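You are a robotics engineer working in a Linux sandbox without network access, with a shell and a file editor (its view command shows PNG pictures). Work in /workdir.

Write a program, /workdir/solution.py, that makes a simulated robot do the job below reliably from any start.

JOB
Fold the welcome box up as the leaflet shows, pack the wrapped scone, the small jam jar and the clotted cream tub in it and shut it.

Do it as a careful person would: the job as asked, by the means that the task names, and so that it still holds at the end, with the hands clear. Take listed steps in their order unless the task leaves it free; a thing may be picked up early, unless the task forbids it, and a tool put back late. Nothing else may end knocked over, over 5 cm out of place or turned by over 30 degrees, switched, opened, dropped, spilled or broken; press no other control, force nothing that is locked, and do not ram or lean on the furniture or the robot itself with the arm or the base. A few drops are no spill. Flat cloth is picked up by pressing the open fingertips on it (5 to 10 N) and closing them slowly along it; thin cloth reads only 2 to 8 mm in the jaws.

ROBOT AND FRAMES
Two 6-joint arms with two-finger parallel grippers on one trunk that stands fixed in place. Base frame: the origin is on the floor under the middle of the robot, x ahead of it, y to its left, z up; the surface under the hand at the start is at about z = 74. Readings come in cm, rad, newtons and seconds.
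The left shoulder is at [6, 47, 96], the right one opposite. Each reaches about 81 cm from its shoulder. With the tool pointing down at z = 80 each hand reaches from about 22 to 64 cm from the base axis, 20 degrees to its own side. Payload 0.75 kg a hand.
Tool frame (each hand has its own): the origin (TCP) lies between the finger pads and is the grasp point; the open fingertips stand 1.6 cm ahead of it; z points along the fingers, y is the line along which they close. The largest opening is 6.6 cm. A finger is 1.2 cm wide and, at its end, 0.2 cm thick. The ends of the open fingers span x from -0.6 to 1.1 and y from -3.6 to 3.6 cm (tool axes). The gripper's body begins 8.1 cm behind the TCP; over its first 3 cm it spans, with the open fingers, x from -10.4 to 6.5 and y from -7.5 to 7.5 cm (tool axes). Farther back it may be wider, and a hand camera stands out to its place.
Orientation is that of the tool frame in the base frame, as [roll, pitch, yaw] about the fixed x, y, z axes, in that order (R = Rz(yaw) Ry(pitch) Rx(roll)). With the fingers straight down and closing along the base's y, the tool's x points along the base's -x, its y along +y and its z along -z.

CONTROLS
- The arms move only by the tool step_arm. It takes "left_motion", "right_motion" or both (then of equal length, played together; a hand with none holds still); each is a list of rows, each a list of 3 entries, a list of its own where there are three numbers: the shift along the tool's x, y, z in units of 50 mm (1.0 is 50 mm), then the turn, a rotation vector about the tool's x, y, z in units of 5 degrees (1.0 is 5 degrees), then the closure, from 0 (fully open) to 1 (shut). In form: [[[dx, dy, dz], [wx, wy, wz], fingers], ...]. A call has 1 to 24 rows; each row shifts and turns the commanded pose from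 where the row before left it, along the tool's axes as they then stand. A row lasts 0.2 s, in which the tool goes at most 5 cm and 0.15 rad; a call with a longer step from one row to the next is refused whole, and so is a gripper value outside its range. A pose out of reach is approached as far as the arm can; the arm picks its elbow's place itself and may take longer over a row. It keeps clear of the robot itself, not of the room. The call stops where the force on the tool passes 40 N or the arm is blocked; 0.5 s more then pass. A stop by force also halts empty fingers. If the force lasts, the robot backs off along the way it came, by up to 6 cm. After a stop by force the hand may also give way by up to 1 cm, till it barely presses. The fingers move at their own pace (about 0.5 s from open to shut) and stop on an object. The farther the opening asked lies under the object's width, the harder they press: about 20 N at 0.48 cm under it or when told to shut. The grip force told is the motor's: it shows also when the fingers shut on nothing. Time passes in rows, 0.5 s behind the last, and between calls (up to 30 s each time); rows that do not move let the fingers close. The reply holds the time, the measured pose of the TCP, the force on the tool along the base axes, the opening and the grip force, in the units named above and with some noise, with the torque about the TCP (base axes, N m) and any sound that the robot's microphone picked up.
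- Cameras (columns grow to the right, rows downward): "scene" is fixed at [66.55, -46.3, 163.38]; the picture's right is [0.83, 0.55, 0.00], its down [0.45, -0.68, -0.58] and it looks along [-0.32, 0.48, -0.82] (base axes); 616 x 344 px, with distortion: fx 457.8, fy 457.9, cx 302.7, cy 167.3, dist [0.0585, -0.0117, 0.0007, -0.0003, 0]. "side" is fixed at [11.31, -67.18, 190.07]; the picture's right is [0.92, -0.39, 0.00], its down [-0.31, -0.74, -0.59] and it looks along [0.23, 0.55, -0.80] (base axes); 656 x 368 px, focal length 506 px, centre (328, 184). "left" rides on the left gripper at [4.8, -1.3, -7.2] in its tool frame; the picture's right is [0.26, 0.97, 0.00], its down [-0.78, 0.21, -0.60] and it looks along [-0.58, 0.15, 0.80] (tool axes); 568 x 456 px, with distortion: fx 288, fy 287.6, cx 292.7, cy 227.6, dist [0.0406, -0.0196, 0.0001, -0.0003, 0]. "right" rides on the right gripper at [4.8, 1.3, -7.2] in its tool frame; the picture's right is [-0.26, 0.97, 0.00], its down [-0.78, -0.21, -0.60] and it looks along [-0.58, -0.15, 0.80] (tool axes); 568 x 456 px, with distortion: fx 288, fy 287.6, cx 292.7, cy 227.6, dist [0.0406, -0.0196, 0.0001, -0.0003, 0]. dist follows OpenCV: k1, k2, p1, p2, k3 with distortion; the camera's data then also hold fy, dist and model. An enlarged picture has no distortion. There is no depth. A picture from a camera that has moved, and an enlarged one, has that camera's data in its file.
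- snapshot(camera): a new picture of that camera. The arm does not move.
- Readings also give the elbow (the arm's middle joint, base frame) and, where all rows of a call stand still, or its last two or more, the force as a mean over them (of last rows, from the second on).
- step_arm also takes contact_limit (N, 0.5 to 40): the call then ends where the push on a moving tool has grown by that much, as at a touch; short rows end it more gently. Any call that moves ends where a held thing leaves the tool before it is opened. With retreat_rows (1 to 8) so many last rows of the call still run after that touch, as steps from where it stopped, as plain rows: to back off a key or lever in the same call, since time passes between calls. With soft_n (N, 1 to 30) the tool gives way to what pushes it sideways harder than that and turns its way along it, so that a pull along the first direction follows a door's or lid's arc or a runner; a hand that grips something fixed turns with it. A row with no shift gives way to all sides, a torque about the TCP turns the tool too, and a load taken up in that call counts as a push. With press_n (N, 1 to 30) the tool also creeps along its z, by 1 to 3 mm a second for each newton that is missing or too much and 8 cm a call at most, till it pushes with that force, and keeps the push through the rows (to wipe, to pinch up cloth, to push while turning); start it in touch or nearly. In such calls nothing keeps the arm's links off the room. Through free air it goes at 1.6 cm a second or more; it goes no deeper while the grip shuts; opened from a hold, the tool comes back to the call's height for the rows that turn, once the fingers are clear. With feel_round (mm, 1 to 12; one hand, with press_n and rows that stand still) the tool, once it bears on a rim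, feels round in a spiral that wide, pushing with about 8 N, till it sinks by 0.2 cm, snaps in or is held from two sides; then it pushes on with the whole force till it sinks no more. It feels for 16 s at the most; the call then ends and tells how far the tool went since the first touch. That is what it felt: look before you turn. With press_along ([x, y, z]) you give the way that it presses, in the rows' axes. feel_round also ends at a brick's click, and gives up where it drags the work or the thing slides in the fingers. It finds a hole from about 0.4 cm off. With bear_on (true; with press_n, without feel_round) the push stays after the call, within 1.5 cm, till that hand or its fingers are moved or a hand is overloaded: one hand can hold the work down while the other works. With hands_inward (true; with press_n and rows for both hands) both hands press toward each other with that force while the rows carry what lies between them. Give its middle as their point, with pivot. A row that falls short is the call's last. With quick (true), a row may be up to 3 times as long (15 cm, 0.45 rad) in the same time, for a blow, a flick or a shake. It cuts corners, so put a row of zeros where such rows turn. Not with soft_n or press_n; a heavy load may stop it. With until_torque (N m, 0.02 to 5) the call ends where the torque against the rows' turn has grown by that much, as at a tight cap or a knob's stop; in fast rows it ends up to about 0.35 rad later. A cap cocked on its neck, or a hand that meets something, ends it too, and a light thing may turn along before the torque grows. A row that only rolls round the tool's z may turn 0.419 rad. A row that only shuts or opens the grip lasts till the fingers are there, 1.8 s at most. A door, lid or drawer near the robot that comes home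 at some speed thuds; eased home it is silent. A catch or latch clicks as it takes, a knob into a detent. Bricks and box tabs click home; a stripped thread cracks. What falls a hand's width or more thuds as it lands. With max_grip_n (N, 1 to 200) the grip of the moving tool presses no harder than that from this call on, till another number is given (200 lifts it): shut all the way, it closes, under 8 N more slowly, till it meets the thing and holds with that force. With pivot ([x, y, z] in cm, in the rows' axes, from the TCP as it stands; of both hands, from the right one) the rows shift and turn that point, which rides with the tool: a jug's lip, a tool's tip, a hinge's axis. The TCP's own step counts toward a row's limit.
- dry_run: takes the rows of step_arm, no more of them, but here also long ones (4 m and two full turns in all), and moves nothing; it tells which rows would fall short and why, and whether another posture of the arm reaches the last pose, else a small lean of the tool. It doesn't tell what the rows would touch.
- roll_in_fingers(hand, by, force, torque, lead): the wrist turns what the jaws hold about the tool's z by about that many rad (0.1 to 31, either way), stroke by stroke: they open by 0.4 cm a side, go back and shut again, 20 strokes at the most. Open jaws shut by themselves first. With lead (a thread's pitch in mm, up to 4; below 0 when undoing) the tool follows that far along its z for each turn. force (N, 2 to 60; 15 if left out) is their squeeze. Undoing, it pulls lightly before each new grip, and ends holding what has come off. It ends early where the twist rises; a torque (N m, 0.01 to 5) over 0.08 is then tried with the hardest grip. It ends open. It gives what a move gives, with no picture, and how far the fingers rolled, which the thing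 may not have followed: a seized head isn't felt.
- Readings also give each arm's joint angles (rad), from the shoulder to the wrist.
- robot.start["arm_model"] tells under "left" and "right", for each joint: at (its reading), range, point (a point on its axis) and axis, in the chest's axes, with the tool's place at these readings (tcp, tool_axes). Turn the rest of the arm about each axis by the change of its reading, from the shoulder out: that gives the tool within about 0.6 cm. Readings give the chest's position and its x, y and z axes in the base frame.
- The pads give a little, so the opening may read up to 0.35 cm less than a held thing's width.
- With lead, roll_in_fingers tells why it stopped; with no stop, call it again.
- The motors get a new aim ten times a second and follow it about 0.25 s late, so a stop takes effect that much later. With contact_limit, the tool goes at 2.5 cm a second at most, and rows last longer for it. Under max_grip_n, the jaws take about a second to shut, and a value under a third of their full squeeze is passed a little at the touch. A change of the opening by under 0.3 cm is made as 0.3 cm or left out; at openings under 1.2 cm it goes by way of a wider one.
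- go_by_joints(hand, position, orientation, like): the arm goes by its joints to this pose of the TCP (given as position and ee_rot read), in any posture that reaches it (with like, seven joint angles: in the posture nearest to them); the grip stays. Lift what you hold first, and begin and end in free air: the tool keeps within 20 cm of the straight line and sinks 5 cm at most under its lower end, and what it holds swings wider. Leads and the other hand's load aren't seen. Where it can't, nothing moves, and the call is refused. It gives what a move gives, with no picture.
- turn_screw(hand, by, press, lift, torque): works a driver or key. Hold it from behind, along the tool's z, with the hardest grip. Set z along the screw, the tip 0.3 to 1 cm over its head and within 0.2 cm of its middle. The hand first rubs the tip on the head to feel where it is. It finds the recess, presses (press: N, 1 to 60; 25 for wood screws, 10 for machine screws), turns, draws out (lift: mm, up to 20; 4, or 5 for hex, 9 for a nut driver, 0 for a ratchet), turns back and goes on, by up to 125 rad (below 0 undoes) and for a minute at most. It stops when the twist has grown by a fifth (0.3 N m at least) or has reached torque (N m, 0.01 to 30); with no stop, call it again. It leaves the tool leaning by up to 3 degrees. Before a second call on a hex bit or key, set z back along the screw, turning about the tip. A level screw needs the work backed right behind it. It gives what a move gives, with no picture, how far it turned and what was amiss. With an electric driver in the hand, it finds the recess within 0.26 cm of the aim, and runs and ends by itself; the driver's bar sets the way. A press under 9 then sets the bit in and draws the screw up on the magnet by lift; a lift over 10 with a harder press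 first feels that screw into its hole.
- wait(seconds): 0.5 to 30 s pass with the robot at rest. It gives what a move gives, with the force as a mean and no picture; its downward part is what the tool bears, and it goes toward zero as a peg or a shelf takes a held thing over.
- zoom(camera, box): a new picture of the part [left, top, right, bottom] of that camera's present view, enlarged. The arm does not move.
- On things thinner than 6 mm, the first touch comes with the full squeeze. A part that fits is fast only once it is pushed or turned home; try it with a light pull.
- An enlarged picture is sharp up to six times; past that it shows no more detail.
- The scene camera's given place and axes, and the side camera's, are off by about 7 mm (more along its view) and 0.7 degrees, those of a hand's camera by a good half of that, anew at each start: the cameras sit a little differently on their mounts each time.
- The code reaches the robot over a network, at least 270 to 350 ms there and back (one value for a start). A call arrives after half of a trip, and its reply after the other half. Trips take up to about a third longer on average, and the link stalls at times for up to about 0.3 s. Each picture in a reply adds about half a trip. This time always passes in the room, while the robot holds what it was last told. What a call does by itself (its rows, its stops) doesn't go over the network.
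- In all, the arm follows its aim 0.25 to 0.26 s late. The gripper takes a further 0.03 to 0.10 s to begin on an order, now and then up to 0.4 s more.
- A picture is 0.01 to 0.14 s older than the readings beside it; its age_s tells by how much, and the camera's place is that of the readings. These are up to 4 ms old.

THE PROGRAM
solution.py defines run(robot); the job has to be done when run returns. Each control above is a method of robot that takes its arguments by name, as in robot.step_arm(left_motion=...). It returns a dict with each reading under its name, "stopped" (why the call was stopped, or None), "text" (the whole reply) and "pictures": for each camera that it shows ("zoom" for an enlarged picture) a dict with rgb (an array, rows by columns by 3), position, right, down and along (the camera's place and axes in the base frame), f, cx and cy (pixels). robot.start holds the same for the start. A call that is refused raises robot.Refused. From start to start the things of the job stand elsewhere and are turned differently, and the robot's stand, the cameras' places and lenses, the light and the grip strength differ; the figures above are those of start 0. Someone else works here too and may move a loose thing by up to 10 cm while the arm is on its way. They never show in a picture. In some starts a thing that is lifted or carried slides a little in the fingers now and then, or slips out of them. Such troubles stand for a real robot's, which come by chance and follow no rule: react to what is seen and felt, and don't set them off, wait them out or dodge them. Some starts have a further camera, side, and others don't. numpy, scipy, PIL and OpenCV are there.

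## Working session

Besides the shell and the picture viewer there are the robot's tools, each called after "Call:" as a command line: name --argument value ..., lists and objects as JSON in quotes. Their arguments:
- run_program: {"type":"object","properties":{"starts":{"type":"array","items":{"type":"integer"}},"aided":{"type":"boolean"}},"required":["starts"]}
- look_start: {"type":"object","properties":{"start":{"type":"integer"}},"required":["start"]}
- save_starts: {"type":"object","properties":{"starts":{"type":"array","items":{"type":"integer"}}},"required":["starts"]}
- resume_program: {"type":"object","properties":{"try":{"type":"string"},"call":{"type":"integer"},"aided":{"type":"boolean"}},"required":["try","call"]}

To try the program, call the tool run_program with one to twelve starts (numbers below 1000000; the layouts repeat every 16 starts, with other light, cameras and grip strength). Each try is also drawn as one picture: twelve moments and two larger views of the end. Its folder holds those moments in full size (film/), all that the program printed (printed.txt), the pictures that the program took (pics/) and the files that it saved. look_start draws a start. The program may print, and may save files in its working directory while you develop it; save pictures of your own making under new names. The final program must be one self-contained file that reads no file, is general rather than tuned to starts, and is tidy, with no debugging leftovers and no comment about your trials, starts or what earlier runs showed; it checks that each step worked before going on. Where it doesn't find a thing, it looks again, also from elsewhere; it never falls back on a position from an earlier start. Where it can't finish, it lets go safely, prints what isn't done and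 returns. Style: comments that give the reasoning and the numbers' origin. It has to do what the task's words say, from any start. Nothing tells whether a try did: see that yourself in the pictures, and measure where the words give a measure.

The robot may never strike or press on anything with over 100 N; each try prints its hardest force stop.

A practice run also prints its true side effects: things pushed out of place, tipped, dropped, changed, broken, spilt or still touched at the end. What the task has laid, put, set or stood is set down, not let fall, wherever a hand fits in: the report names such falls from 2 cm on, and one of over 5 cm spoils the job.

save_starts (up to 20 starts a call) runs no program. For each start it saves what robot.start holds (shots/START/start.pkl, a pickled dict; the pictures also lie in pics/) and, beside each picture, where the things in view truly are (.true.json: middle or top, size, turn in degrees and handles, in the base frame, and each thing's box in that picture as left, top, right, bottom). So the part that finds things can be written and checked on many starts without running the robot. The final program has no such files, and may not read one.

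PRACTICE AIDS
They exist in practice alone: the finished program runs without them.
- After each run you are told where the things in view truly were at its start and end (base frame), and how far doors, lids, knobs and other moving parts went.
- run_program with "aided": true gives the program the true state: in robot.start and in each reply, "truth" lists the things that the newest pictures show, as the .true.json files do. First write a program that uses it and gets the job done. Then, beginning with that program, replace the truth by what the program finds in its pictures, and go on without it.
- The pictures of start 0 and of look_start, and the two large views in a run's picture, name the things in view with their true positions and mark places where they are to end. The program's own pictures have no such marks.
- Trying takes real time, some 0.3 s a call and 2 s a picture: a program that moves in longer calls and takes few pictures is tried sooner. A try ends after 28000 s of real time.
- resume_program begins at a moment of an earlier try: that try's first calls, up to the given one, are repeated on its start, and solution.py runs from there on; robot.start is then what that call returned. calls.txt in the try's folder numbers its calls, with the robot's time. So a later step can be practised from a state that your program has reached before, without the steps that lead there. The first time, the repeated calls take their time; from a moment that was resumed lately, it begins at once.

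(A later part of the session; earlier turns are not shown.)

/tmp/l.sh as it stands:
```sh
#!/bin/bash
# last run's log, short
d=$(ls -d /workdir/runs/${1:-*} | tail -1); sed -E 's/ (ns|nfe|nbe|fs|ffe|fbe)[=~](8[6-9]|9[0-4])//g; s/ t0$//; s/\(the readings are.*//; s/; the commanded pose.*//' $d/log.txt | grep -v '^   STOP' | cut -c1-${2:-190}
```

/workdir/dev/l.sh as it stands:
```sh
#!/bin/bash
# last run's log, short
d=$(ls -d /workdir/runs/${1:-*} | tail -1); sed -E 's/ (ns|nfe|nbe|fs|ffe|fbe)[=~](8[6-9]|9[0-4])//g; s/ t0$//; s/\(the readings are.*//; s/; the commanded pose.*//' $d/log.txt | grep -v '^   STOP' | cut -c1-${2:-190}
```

Call:
run_program --starts '[10,15,0,14]' --aided true

```text
start 10: the program ran to its end; ended at 510 s after 231 calls; force stops 0; side effects: cream tea box right back ear is still touched; picture: runs/084_start10/film.png
truly, at the start (base frame, cm): welcome box middle [46.8, 7.2, 74.1], turned 12.0 degrees; wrapped scone middle [45.0, -20.7, 75.5], turned -175.0 degrees; welcome box inside top [46.8, 7.4, 74.3], turned 12.0 degrees; small jam jar middle [34.2, -26.5, 75.6], turned 109.0 degrees; clotted cream tub middle [65.6, -10.0, 75.3], turned -94.0 degrees; welcome box left side middle [35.8, 4.9, 74.1], turned to -0.0 degrees (shut 90.0, open 0.0); welcome box left back ear middle [33.6, 15.4, 74.1], turned to 0.0 degrees (shut 90.0, open 0.0); welcome box left front ear middle [38.0, -5.6, 74.1], turned to -0.0 degrees (shut 90.0, open 0.0); welcome box back wall middle [44.6, 17.8, 74.1], turned to -0.0 degrees (shut 90.0, open 0.0); welcome box front wall middle [49.1, -3.4, 74.1], turned to -0.0 degrees (shut 90.0, open 0.0); welcome box wall top middle [49.7, -6.3, 74.1], turned to -0.0 degrees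 (shut 90.0, open 0.0); welcome box left lid wing middle [32.4, 26.1, 74.1], turned to 0.0 degrees (shut 90.0, open 0.0); welcome box inner wall middle [50.3, -9.2, 74.1], turned to -0.0 degrees (shut 90.0, open 0.0); welcome box lid middle [42.5, 27.9, 74.1], turned to 0.0 degrees (shut 90.0, open 0.0); welcome box right side middle [57.9, 9.5, 74.1], turned to -0.0 degrees (shut 90.0, open 0.0); welcome box right back ear middle [55.7, 20.1, 74.1], turned to 0.0 degrees (shut 90.0, open 0.0)
truly, at the end (base frame, cm): welcome box middle [21.9, -0.8, 13.7], turned -154.0 degrees; wrapped scone middle [53.9, -25.6, 75.5], turned 176.0 degrees; welcome box inside top [21.7, -0.7, 13.6], turned -154.0 degrees; small jam jar middle [61.4, -26.0, 75.6], turned 94.0 degrees; clotted cream tub middle [65.6, -10.0, 75.3], turned -94.0 degrees
truly, parts that move: welcome box left side turns from 90 (shut) to 0 (open) degrees: -0 at the start, -0.7 to 160 on the way, 89.8 at the end; welcome box left back ear turns from 90 (shut) to 0 (open) degrees: 0 at the start, -75.3 to 10.6 on the way, -41.5 at the end; welcome box left front ear turns from 90 (shut) to 0 (open) degrees: -0 at the start, -75.4 to 0.2 on the way, -41.6 at the end; welcome box back wall turns from 90 (shut) to 0 (open) degrees: -0 at the start, -2.3 to 0.4 on the way, -1.3 at the end; welcome box front wall turns from 90 (shut) to 0 (open) degrees: -0 at the start, -0 to 0.6 on the way, 0.5 at the end; welcome box wall top turns from 90 (shut) to 0 (open) degrees: -0 at the start, -0 to -0 on the way, 0 at the end; welcome box left lid wing turns from 90 (shut) to 0 (open) degrees: 0 at the start, 0 to 0 on the way, 0 at the end; welcome box inner wall turns from 90 (shut) to 0 (open) degrees: -0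 at the start, -0 to -0 on the way, 0 at the end
  #185 lift the far side ! again
  #208 lift the far side ! again
FAILED Trouble('the box was lost from sight')   File "solution.py", line 1018, in look
#231 t=509

start 15: the program ran to its end; ended at 1371 s after 674 calls; force stops 0; side effects: none; picture: runs/084_start15/film.png
truly, at the start (base frame, cm): welcome box middle [47.4, 28.8, 74.1], turned 17.0 degrees; wrapped scone middle [50.6, -2.9, 75.5], turned 67.0 degrees; welcome box inside top [47.3, 28.9, 74.3], turned 17.0 degrees; small jam jar middle [34.4, -7.2, 75.6], turned -163.0 degrees; clotted cream tub middle [59.3, 3.1, 75.3], turned 13.0 degrees; welcome box left side middle [36.5, 25.5, 74.1], turned to -0.0 degrees (shut 90.0, open 0.0); welcome box left front ear middle [39.6, 15.2, 74.1], turned to -0.0 degrees (shut 90.0, open 0.0); welcome box left back ear middle [33.5, 35.8, 74.1], turned to 0.0 degrees (shut 90.0, open 0.0); welcome box back wall middle [44.3, 39.1, 74.1], turned to -0.0 degrees (shut 90.0, open 0.0); welcome box front wall middle [50.4, 18.4, 74.1], turned to -0.0 degrees (shut 90.0, open 0.0); welcome box inner wall middle [52.1, 12.7, 74.1], turned to -0.0 degrees (shut 90.0, open 0.0); welcome box wall top middle [51.3, 15.5, 74.1], turned to -0.0 degrees (shut 90.0, open 0.0); welcome box right side middle [58.2, 32.0, 74.1], turned to -0.0 degrees (shut 90.0, open 0.0); welcome box left lid wing middle [31.4, 46.4, 74.1], turned to 0.0 degrees (shut 90.0, open 0.0); welcome box right back ear middle [55.1, 42.3, 74.1], turned to 0.0 degrees (shut 90.0, open 0.0); welcome box lid middle [41.3, 49.0, 74.1], turned to 0.0 degrees (shut 90.0, open 0.0)
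truly, at the end (base frame, cm): welcome box middle [31.0, 4.0, 74.2], turned 7.0 degrees; wrapped scone middle [54.0, -25.5, 75.5], turned 46.0 degrees; welcome box inside top [31.0, 4.1, 74.3], turned 7.0 degrees; small jam jar middle [54.6, -17.7, 75.6], turned 175.0 degrees; clotted cream tub middle [59.3, 3.1, 75.3], turned 13.0 degrees; welcome box inner wall middle [32.9, -12.7, 74.3], turned to 0.5 degrees (shut 90.0, open 0.0); welcome box wall top middle [32.6, -9.7, 74.2], turned to 0.5 degrees (shut 90.0, open 0.0); welcome box front wall middle [32.2, -6.8, 74.2], turned to 0.6 degrees (shut 90.0, open 0.0); welcome box right front ear middle [43.3, -5.4, 75.2], turned to -1.2 degrees (shut 90.0, open 0.0); welcome box left front ear middle [21.8, -7.3, 76.8], turned to -36.4 degrees (shut 90.0, open 0.0); welcome box right side middle [42.0, 5.2, 75.2], turned to 24.1 degrees (shut 90.0, open 0.0); welcome box left side middle [22.4, 3.0, 76.8], turned to 90.0 degrees (shut 90.0, open 0.0); welcome box right lid wing middle [38.7, 26.5, 74.2], turned to 0.3 degrees (shut 90.0, open 0.0); welcome box lid flap middle [27.5, 34.7, 74.2], turned to 0.5 degrees (shut 90.0, open 0.0); welcome box lid middle [28.6, 25.0, 74.1], turned to 0.1 degrees (shut 90.0, open 0.0); welcome box right back ear middle [40.7, 15.9, 75.3], turned to 2.2 degrees (shut 90.0, open 0.0)
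truly, parts that move: welcome box left side turns from 90 (shut) to 0 (open) degrees: -0 at the start, -0.8 to 159.9 on the way, 90 at the end; welcome box left front ear turns from 90 (shut) to 0 (open) degrees: -0 at the start, -74.9 to 0.3 on the way, -36.4 at the end; welcome box left back ear turns from 90 (shut) to 0 (open) degrees: 0 at the start, -74.8 to 12.3 on the way, -32.4 at the end; welcome box back wall turns from 90 (shut) to 0 (open) degrees: -0 at the start, -1.9 to 0.9 on the way, -0.1 at the end; welcome box front wall turns from 90 (shut) to 0 (open) degrees: -0 at the start, -0.5 to 0.9 on the way, 0.6 at the end; welcome box inner wall turns from 90 (shut) to 0 (open) degrees: -0 at the start, -0 to 0.5 on the way, 0.5 at the end; welcome box wall top turns from 90 (shut) to 0 (open) degrees: -0 at the start, -0 to 0.5 on the way, 0.5 at the end; welcome box right side turns from 90 (shut) to 0 (open) degrees: -0 at the start, -0 to 46.6 on the way, 24.1 at the end
  #288 fold the far side ! the flat box could not be gripped
  #351 fold the far side ! the flat box could not be gripped
  #414 fold the far side ! the flat box could not be gripped
  #477 fold the far side ! the flat box could not be gripped
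  #540 fold the far side ! the flat box could not be gripped
  #603 fold the far side ! the flat box could not be gripped
  #666 fold the far side ! the flat box could not be gripped
FAILED Trouble('could not fold the far side')   File "solution.py", line 1733, in work
#674 t=1370

start 0: the program ran to its end; ended at 1590 s after 720 calls; force stops 0; side effects: none; picture: runs/084_start0/film.png
truly, at the start (base frame, cm): welcome box middle [43.0, 17.2, 74.1], turned 16.0 degrees; wrapped scone middle [41.4, -26.2, 75.5], turned 56.0 degrees; welcome box inside top [42.9, 17.4, 74.3], turned 16.0 degrees; small jam jar middle [45.5, -10.5, 75.6], turned -101.0 degrees; clotted cream tub middle [58.4, -14.5, 75.3], turned -50.0 degrees; welcome box left side middle [32.1, 14.1, 74.1], turned to -0.0 degrees (shut 90.0, open 0.0); welcome box left front ear middle [35.1, 3.7, 74.1], turned to -0.0 degrees (shut 90.0, open 0.0); welcome box left back ear middle [29.1, 24.4, 74.1], turned to 0.0 degrees (shut 90.0, open 0.0); welcome box front wall middle [46.0, 6.8, 74.1], turned to -0.0 degrees (shut 90.0, open 0.0); welcome box back wall middle [39.9, 27.6, 74.1], turned to -0.0 degrees (shut 90.0, open 0.0); welcome box wall top middle [46.8, 4.0, 74.1], turned to -0.0 degrees (shut 90.0, open 0.0); welcome box inner wall middle [47.6, 1.1, 74.1], turned to -0.0 degrees (shut 90.0, open 0.0); welcome box left lid wing middle [27.1, 35.0, 74.1], turned to 0.0 degrees (shut 90.0, open 0.0); welcome box right side middle [53.8, 20.4, 74.1], turned to -0.0 degrees (shut 90.0, open 0.0); welcome box lid middle [37.0, 37.5, 74.1], turned to 0.0 degrees (shut 90.0, open 0.0); welcome box right front ear middle [56.8, 10.1, 74.1], turned to -0.0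 degrees (shut 90.0, open 0.0)
truly, at the end (base frame, cm): welcome box middle [36.0, -3.5, 74.1], turned 5.0 degrees; wrapped scone middle [32.2, -0.8, 75.8], turned 28.0 degrees; welcome box inside top [36.0, -3.4, 74.3], turned 5.0 degrees; small jam jar middle [39.4, -0.2, 75.9], turned -102.0 degrees; clotted cream tub middle [36.1, -6.2, 75.6], turned 12.0 degrees; welcome box wall top middle [36.7, -11.4, 79.4], turned to 92.9 degrees (shut 90.0, open 0.0); welcome box left front ear middle [31.1, -11.8, 76.7], turned to 89.6 degrees (shut 90.0, open 0.0); welcome box front wall middle [36.7, -11.7, 76.8], turned to 89.5 degrees (shut 90.0, open 0.0); welcome box inner wall middle [36.7, -11.0, 76.8], turned to 86.3 degrees (shut 90.0, open 0.0); welcome box lid flap middle [36.6, -10.5, 76.7], turned to 85.5 degrees (shut 90.0, open 0.0); welcome box left lid wing middle [28.3, -3.8, 77.2], turned to 102.6 degrees (shut 90.0, open 0.0); welcome box left side middle [27.5, -4.3, 76.8], turned to 91.4 degrees (shut 90.0, open 0.0); welcome box lid middle [36.0, -2.8, 79.2], turned to 94.2 degrees (shut 90.0, open 0.0); welcome box right front ear middle [42.3, -10.9, 76.7], turned to 89.6 degrees (shut 90.0, open 0.0); welcome box left back ear middle [29.7, 3.8, 76.7], turned to 89.5 degrees (shut 90.0, open 0.0); welcome box right lid wing middle [43.8, -2.4, 77.2], turned to 101.3 degrees (shut 90.0, open 0.0)
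truly, parts that move: welcome box left side turns from 90 (shut) to 0 (open) degrees: -0 at the start, -0.5 to 159.8 on the way, 91.4 at the end; welcome box left front ear turns from 90 (shut) to 0 (open) degrees: -0 at the start, -74.6 to 154.1 on the way, 89.6 at the end; welcome box left back ear turns from 90 (shut) to 0 (open) degrees: 0 at the start, -74.6 to 154.7 on the way, 89.5 at the end; welcome box front wall turns from 90 (shut) to 0 (open) degrees: -0 at the start, -0.3 to 90.6 on the way, 89.5 at the end; welcome box back wall turns from 90 (shut) to 0 (open) degrees: -0 at the start, -2.3 to 90.5 on the way, 87.8 at the end; welcome box wall top turns from 90 (shut) to 0 (open) degrees: -0 at the start, -0 to 94.6 on the way, 92.9 at the end; welcome box inner wall turns from 90 (shut) to 0 (open) degrees: -0 at the start, -0 to 135.9 on the way, 86.3 at the end; welcome box left lid wing turns from 90 (shut) to 0 (open) degrees: 0 at the start, 0 to 172 on the way, 102.6 at the end
DONE #720 t=1590

start 14: the program ran to its end; ended at 2212 s after 1003 calls; force stops 0; side effects: none; picture: runs/084_start14/film.png
truly, at the start (base frame, cm): welcome box middle [45.4, 21.7, 74.1], turned 17.0 degrees; wrapped scone middle [50.4, -3.2, 75.5], turned 89.0 degrees; welcome box inside top [45.4, 21.9, 74.3], turned 17.0 degrees; small jam jar middle [29.7, 8.1, 75.6], turned 77.0 degrees; clotted cream tub middle [44.1, -12.8, 75.3], turned -24.0 degrees; welcome box left side middle [34.6, 18.5, 74.1], turned to -0.0 degrees (shut 90.0, open 0.0); welcome box left back ear middle [31.5, 28.8, 74.1], turned to 0.0 degrees (shut 90.0, open 0.0); welcome box left front ear middle [37.7, 8.2, 74.1], turned to -0.0 degrees (shut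 90.0, open 0.0); welcome box back wall middle [42.3, 32.1, 74.1], turned to -0.0 degrees (shut 90.0, open 0.0); welcome box front wall middle [48.6, 11.3, 74.1], turned to -0.0 degrees (shut 90.0, open 0.0); welcome box left lid wing middle [29.5, 39.3, 74.1], turned to 0.0 degrees (shut 90.0, open 0.0); welcome box wall top middle [49.4, 8.5, 74.1], turned to -0.0 degrees (shut 90.0, open 0.0); welcome box lid middle [39.4, 42.0, 74.1], turned to 0.0 degrees (shut 90.0, open 0.0); welcome box inner wall middle [50.3, 5.7, 74.1], turned to -0.0 degrees (shut 90.0, open 0.0); welcome box right side middle [56.3, 25.0, 74.1], turned to -0.0 degrees (shut 90.0, open 0.0); welcome box right back ear middle [53.2, 35.3, 74.1], turned to 0.0 degrees (shut 90.0, open 0.0)
truly, at the end (base frame, cm): welcome box middle [35.7, 3.5, 74.1], turned -1.0 degrees; wrapped scone middle [32.3, 4.3, 75.8], turned 50.0 degrees; welcome box inside top [35.7, 3.7, 74.3], turned -1.0 degrees; small jam jar middle [39.5, 3.9, 75.9], turned 29.0 degrees; clotted cream tub middle [35.7, 0.3, 75.6], turned 26.0 degrees; welcome box lid flap middle [35.9, 19.3, 91.4], turned to 73.3 degrees (shut 90.0, open 0.0); welcome box lid middle [35.9, 19.0, 82.9], turned to 58.3 degrees (shut 90.0, open 0.0); welcome box left lid wing middle [28.2, 17.3, 83.8], turned to 102.9 degrees (shut 90.0, open 0.0); welcome box right lid wing middle [43.7, 17.0, 83.8], turned to 100.8 degrees (shut 90.0, open 0.0); welcome box back wall middle [35.9, 14.2, 74.8], turned to 15.2 degrees (shut 90.0, open 0.0); welcome box left back ear middle [30.0, 10.7, 76.8], turned to 103.3 degrees (shut 90.0, open 0.0); welcome box right back ear middle [41.6, 10.6, 76.8], turned to 103.3 degrees (shut 90.0, open 0.0);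 welcome box wall top middle [35.6, -4.3, 79.4], turned to 92.0 degrees (shut 90.0, open 0.0); welcome box left front ear middle [29.9, -4.3, 76.8], turned to 89.6 degrees (shut 90.0, open 0.0); welcome box left side middle [27.1, 3.6, 76.8], turned to 89.8 degrees (shut 90.0, open 0.0); welcome box inner wall middle [35.6, -4.0, 76.8], turned to 87.2 degrees (shut 90.0, open 0.0)
truly, parts that move: welcome box left side turns from 90 (shut) to 0 (open) degrees: -0 at the start, -0.3 to 159.7 on the way, 89.8 at the end; welcome box left back ear turns from 90 (shut) to 0 (open) degrees: 0 at the start, -74.3 to 166.3 on the way, 103.3 at the end; welcome box left front ear turns from 90 (shut) to 0 (open) degrees: -0 at the start, -74.3 to 153.6 on the way, 89.6 at the end; welcome box back wall turns from 90 (shut) to 0 (open) degrees: -0 at the start, -2.3 to 90.5 on the way, 15.2 at the end; welcome box front wall turns from 90 (shut) to 0 (open) degrees: -0 at the start, -0 to 90.6 on the way, 89.5 at the end; welcome box left lid wing turns from 90 (shut) to 0 (open) degrees: 0 at the start, 0 to 172 on the way, 102.9 at the end; welcome box wall top turns from 90 (shut) to 0 (open) degrees: -0 at the start, -0 to 94.6 on the way, 92 at the end; welcome box lid turns from 90 (shut) to 0 (open) degrees: 0 at the start, -0.9 to 103.4 on the way, 58.3 at the end
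  #78 move the tub out of the way ! the fingers missed the tub
  #933 shut the box ! the box was lost from sight
  #957 shut the box ! again
  #980 shut the box ! again
FAILED Trouble('the box was lost from sight')   File "solution.py", line 1018, in look
#1003 t=2210
```

```bash
cd /workdir; for s in 10 15 0 14; do echo == $s; dev/l.sh 084_start$s 170 | grep -E -A3 "tilted" | grep -v "^--" | head -9; done
```

```text
== 10
  #107 tilted tip[-8.75, 9.48, 0.63] F[-12, 10, 4] w4.66 box(39.2 4.9 -1.1) ns=47 nbe=8
  #109 free 
  #116 look 0.86 err(0.14 0.02 0.5) 
  => box(39.5 3.8 -0.2) ns=24 nbe=3
  #162 tilted tip[9.01, 9.49, 0.7] F[2, -2, 3] w4.66 box(34.8 4.8 0.6) back=-2 nfe~-42 nbe=-42 fs=46 fbe=4 t1
  #164 free 
   SOUND heard: thud
  #170 look 0.00 err(20.99 13.26 156.0) fs-26 fbe-5
== 15
  #171 tilted tip[-8.54, 9.63, 0.69] F[-12, 11, 5] w4.69 box(40.5 5.1 -1.5) ns=48 nbe=12
  #173 free 
  #179 look 0.92 err(0.00 -0.05 0.1) 
  => box(40.8 5.0 -1.5) ns=24 nbe=2
  #225 tilted tip[8.97, 9.93, 0.84] F[2, -1, 4] w4.66 box(34.8 4.8 0.5) back=-2 nfe~-41 nbe=-41 fs=46 fbe=4 t1
  #227 free 
  #233 look 0.87 err(0.08 0.01 0.3) 
  => box(32.0 6.1 -0.5) nfe=-38 nbe~-41 fs~23 fbe=2
== 0
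  #169 tilted tip[-8.79, 9.51, 0.62] F[-12, 10, 4] w4.65 box(40.2 5.1 -1.3) ns=46 nbe=7 t1
  #171 free 
  #178 look 0.90 err(-0.17 0.03 0.2) 
  => box(40.7 4.3 0.6) ns=23 nbe=2
  #224 tilted tip[8.82, 9.62, 0.59] F[2, -1, 4] w4.67 box(34.9 5.0 1.6) nfe~-41 nbe=-41 fs=47 fbe=6 t1
  #226 free 
  #232 look 0.86 err(-0.06 -0.02 0.1) 
  => box(32.8 6.4 4.8) nfe=-39 nbe~-40 fs~24 fbe=3
== 14
  #221 tilted tip[-8.46, 9.59, 0.63] F[-12, 11, 5] w4.67 box(39.6 5.2 -0.7) ns=48 nbe=12
  #223 free 
  #229 look 0.93 err(0.06 -0.08 -0.3) 
  => box(39.8 5.1 -0.5) ns=24 nbe=2
  #275 tilted tip[8.86, 9.42, 0.73] F[2, -2, 5] w4.66 box(34.8 5.1 0.7) nfe~-41 nbe=-41 fs=46 fbe=4 t1
  #277 free 
  #283 look 0.58 err(-0.03 0.21 -0.0) ns+13 nfe-6 nbe-13
  => box(32.8 7.7 16.5) ns=76 nfe=-36 nbe~-27 fs~23
```

```bash
cd /workdir; for s in 0 14; do echo == $s; dev/l.sh 084_start$s 200 | awk '/fold the lid/{p=1} p' | sed -E 's/front[=~]90 top[=~][0-9]+ inner[=~][0-9]+ //; s/ [nf]w[=~]10[0-4]//g' | grep -v -E "food \{| off " | head -34; done
```

```text
== 0
[547 t=1207] fold the lid's flap
  #555 look 0.84 err(-0.20 0.02 -0.1) top-3 inner+4
  #568 pinched tip[-0.34, 29.94, 7.79] F[-7, -3, 4] w0.23 box(35.6 2.9 -0.4) back~2 lid=9 flap=13
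  #571 hook tip[-0.33, 27.89, 3.77] F[-5, 1, 2] w0.25 box(35.6 2.9 -0.4) back~2 lid=3 flap=103
  #574 wall tip[-0.19, 13.52, 21.12] F[-7, 11, 1] w0.21 box(35.6 2.9 -0.3) back=61 lid=11 flap=62
  #584 look 0.59 err(-0.02 -0.04 0.2) top-3 inner+4 flap+6
  => box(35.6 2.9 -0.4) back=25 flap=59
[584 t=1308] pack the scone
  => box(35.6 2.9 -0.3) back=25 flap=59
[598 t=1337] pack the jar
  => box(35.6 2.9 -0.3) back=25 flap=59
[611 t=1363] pack the tub
  => box(35.6 2.9 -0.3) back=25 flap=59
[623 t=1386] shut the box
  #631 look 0.67 err(-0.02 -0.18 0.4) top-3 inner+4 flap+6
  #645 look 0.43 err(0.06 0.16 -0.1) inner+4 nfe+3
  #648 look 0.50 err(0.44 -0.19 0.2) inner+4 lid+3
  #651 took tip[3.47, -3.22, 10.28] F[11, 15, -1] w6.59 box(35.6 3.0 -0.2) back=90 lid=67 flap=59
  #653 behind tip[1.75, 8.8, 4.15] F[-6, 8, 4] w5.00 box(35.6 2.8 0.3) back=90 lid=67 flap=59
  #654 near tip[3.61, -8.17, 10.05] F[-10, -14, 0] w5.15 box(35.6 2.8 -0.2) back=90 lid=66 flap=59
  #655 bent tip[3.4, -5.52, 8.93] F[11, 8, -1] w3.40 box(35.6 2.4 0.6) back=90 lid=65 flap=123
  #656 bent tip[3.45, -5.84, 6.57] F[2, 0, 5] w3.46 box(35.5 2.4 0.6) back=90 lid=74 flap=125
  #657 in tip[3.5, -2.62, 8.78] F[-8, -7, 4] w6.59 box(35.6 2.1 -0.4) back=90 lid=73 flap=95
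  #658 l84 tip[3.51, -2.31, 8.67] F[1, 6, 18] w6.59 box(35.6 2.1 -0.4) back=86 lid=78 flap=90
  #659 l89 tip[3.54, -2.26, 8.66] F[-3, -1, 30] w6.59 box(35.6 2.1 -0.2) front=89 top=93 inner=86 back=86 lid=78 flap=90
  #660 l91 tip[3.53, -2.28, 8.67] F[-3, -3, 32] w6.59 box(35.7 2.2 -0.3) front=89 top=93 inner=86 back=86 lid=78 flap=90
  #661 l92 tip[3.57, -2.25, 8.67] F[-4, -4, 32] w6.59 box(35.7 2.2 -0.2) front=89 top=93 inner=86 back=86 lid=78 flap=90
  #663 free 
  #671 look 0.47 err(0.13 0.34 0.1) inner+4 back+20 lid-20 flap-8 nfe+3
  => box(35.8 1.7 -1.2) back~51 lid=46 flap=69
[671 t=1490] shut the box
  #679 look 0.38 err(-0.00 0.11 0.3) inner+4 back+20 lid-20 flap-8 nfe+3
  #682 look 0.59 err(-0.65 -0.08 1.6) inner+4 back+20 lid-20 flap-7 nfe+3
  #693 look 0.27 err(0.20 0.20 -0.5) inner+4 back+9 lid-13 nfe+3 nbe-15 fbe-16
== 14
[640 t=1411] fold the lid's flap
  #648 look 0.88 err(-0.08 -0.02 -0.1) top-3 inner+4
  #661 pinched tip[-0.35, 30.22, 7.87] F[-8, -3, 4] w0.22 box(35.5 2.7 -0.4) back~2 lid=9 flap=13
  #664 hook tip[-0.26, 27.88, 3.9] F[-6, -1, 2] w0.34 box(35.5 2.8 -0.4) back~2 lid=3 flap=99
  #667 wall tip[0.14, 13.58, 21.18] F[-7, 12, -1] w0.21 box(35.4 2.8 0.4) back~2 lid=10 flap=63
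  #677 look 0.67 err(0.23 -0.06 0.3) top-3 inner+4
  => box(35.5 2.7 0.5) back=24 flap=57
[677 t=1510] pack the scone
  => box(35.5 2.7 0.5) back=24 flap=57
[691 t=1538] pack the jar
  => box(35.5 2.7 0.5) back=24 flap=57
[703 t=1564] pack the tub
  => box(35.5 2.7 0.5) back=24 flap=57
[717 t=1589] shut the box
  #725 look 0.70 err(0.21 -0.19 0.4) top-3 inner+4
  #739 look 0.44 err(0.27 0.14 0.2) inner+4
  #742 look 0.53 err(0.18 -0.23 0.4) inner+4
  #745 took tip[3.16, -3.26, 10.35] F[10, 15, -1] w6.58 box(35.5 2.9 0.5) back=90 lid=67 flap=57
  #747 behind tip[1.13, 8.8, 4.14] F[-7, 7, 4] w5.02 box(35.5 2.8 0.6) back=90 lid=66 flap=57
  #748 near tip[3.19, -8.38, 10.21] F[-10, -15, 1] w5.22 box(35.6 2.8 0.6) back=90 lid=67 flap=57
  #749 bent tip[3.1, -5.66, 8.94] F[12, 8, -3] w3.42 box(35.6 2.4 0.9) back=90 lid=67 flap=124
  #750 bent tip[3.09, -5.99, 6.68] F[3, 0, 5] w3.46 box(35.5 2.4 0.7) back=90 lid=74 flap=122
  #751 in tip[3.09, -3.21, 8.45] F[-9, -10, 2] w6.59 box(35.5 2.3 0.7) back=90 lid=75 flap=68
  #752 l84 tip[3.03, -3.57, 6.96] F[1, 4, 6] w6.59 box(35.5 2.3 0.5) back=90 lid=83 flap=58
  #753 l89 tip[3.08, -3.56, 6.48] F[-1, 0, 13] w6.56 box(35.5 2.3 0.5) back=90 lid=86 flap=45
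  #754 l91 tip[3.02, -3.53, 6.51] F[-2, -1, 16] w6.58 box(35.6 2.4 0.5) back=90 lid=86 flap=46
  #755 l92 tip[3.06, -3.59, 6.51] F[-4, -4, 18] w6.58 box(35.6 2.5 0.5) back=90 lid=86 flap=46
  #757 free 
  #765 look 0.57 err(0.16 0.07 -0.2) inner+3 back+4 lid+3 nw+4
  => box(35.7 2.5 1.2) back=49 lid=49 flap=54
[765 t=1692] shut the box
  #772 look 0.42 err(0.57 -0.36 0.1) inner+3 back+4
  #775 look 0.47 err(1.00 -0.38 -0.2) inner+3 back+4 nw+4
  #785 look 0.40 err(0.14 1.02 -0.1) inner+3 back+4 lid-6 flap-8 nw+3
```

```bash
cd /workdir; wc -l src/*.py dev/*.py
```

```text
   109 src/p1_geom.py
   278 src/p2_arm.py
    97 src/p3_box.py
   324 src/p4_eyes.py
    41 src/p4b_items.py
   191 src/p5_look.py
   595 src/p6_job.py
    99 src/p7_plan.py
    52 dev/an_calib.py
    33 dev/an_calib2.py
    34 dev/an_fric.py
    15 dev/an_joint.py
    27 dev/an_lay.py
    24 dev/an_margin.py
    30 dev/an_out.py
    14 dev/an_outline.py
    35 dev/an_tips.py
    24 dev/an_tips2.py
    16 dev/an_top.py
    52 dev/arm0.py
    94 dev/arm1.py
    42 dev/b_cal.py
    42 dev/b_cal2.py
    12 dev/body.py
    12 dev/build.py
    24 dev/cam.py
     5 dev/env.py
     8 dev/go.py
    44 dev/kin.py
    18 dev/looks.py
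   161 dev/lsim.py
    14 dev/mont.py
   161 dev/real.py
  2727 total
```

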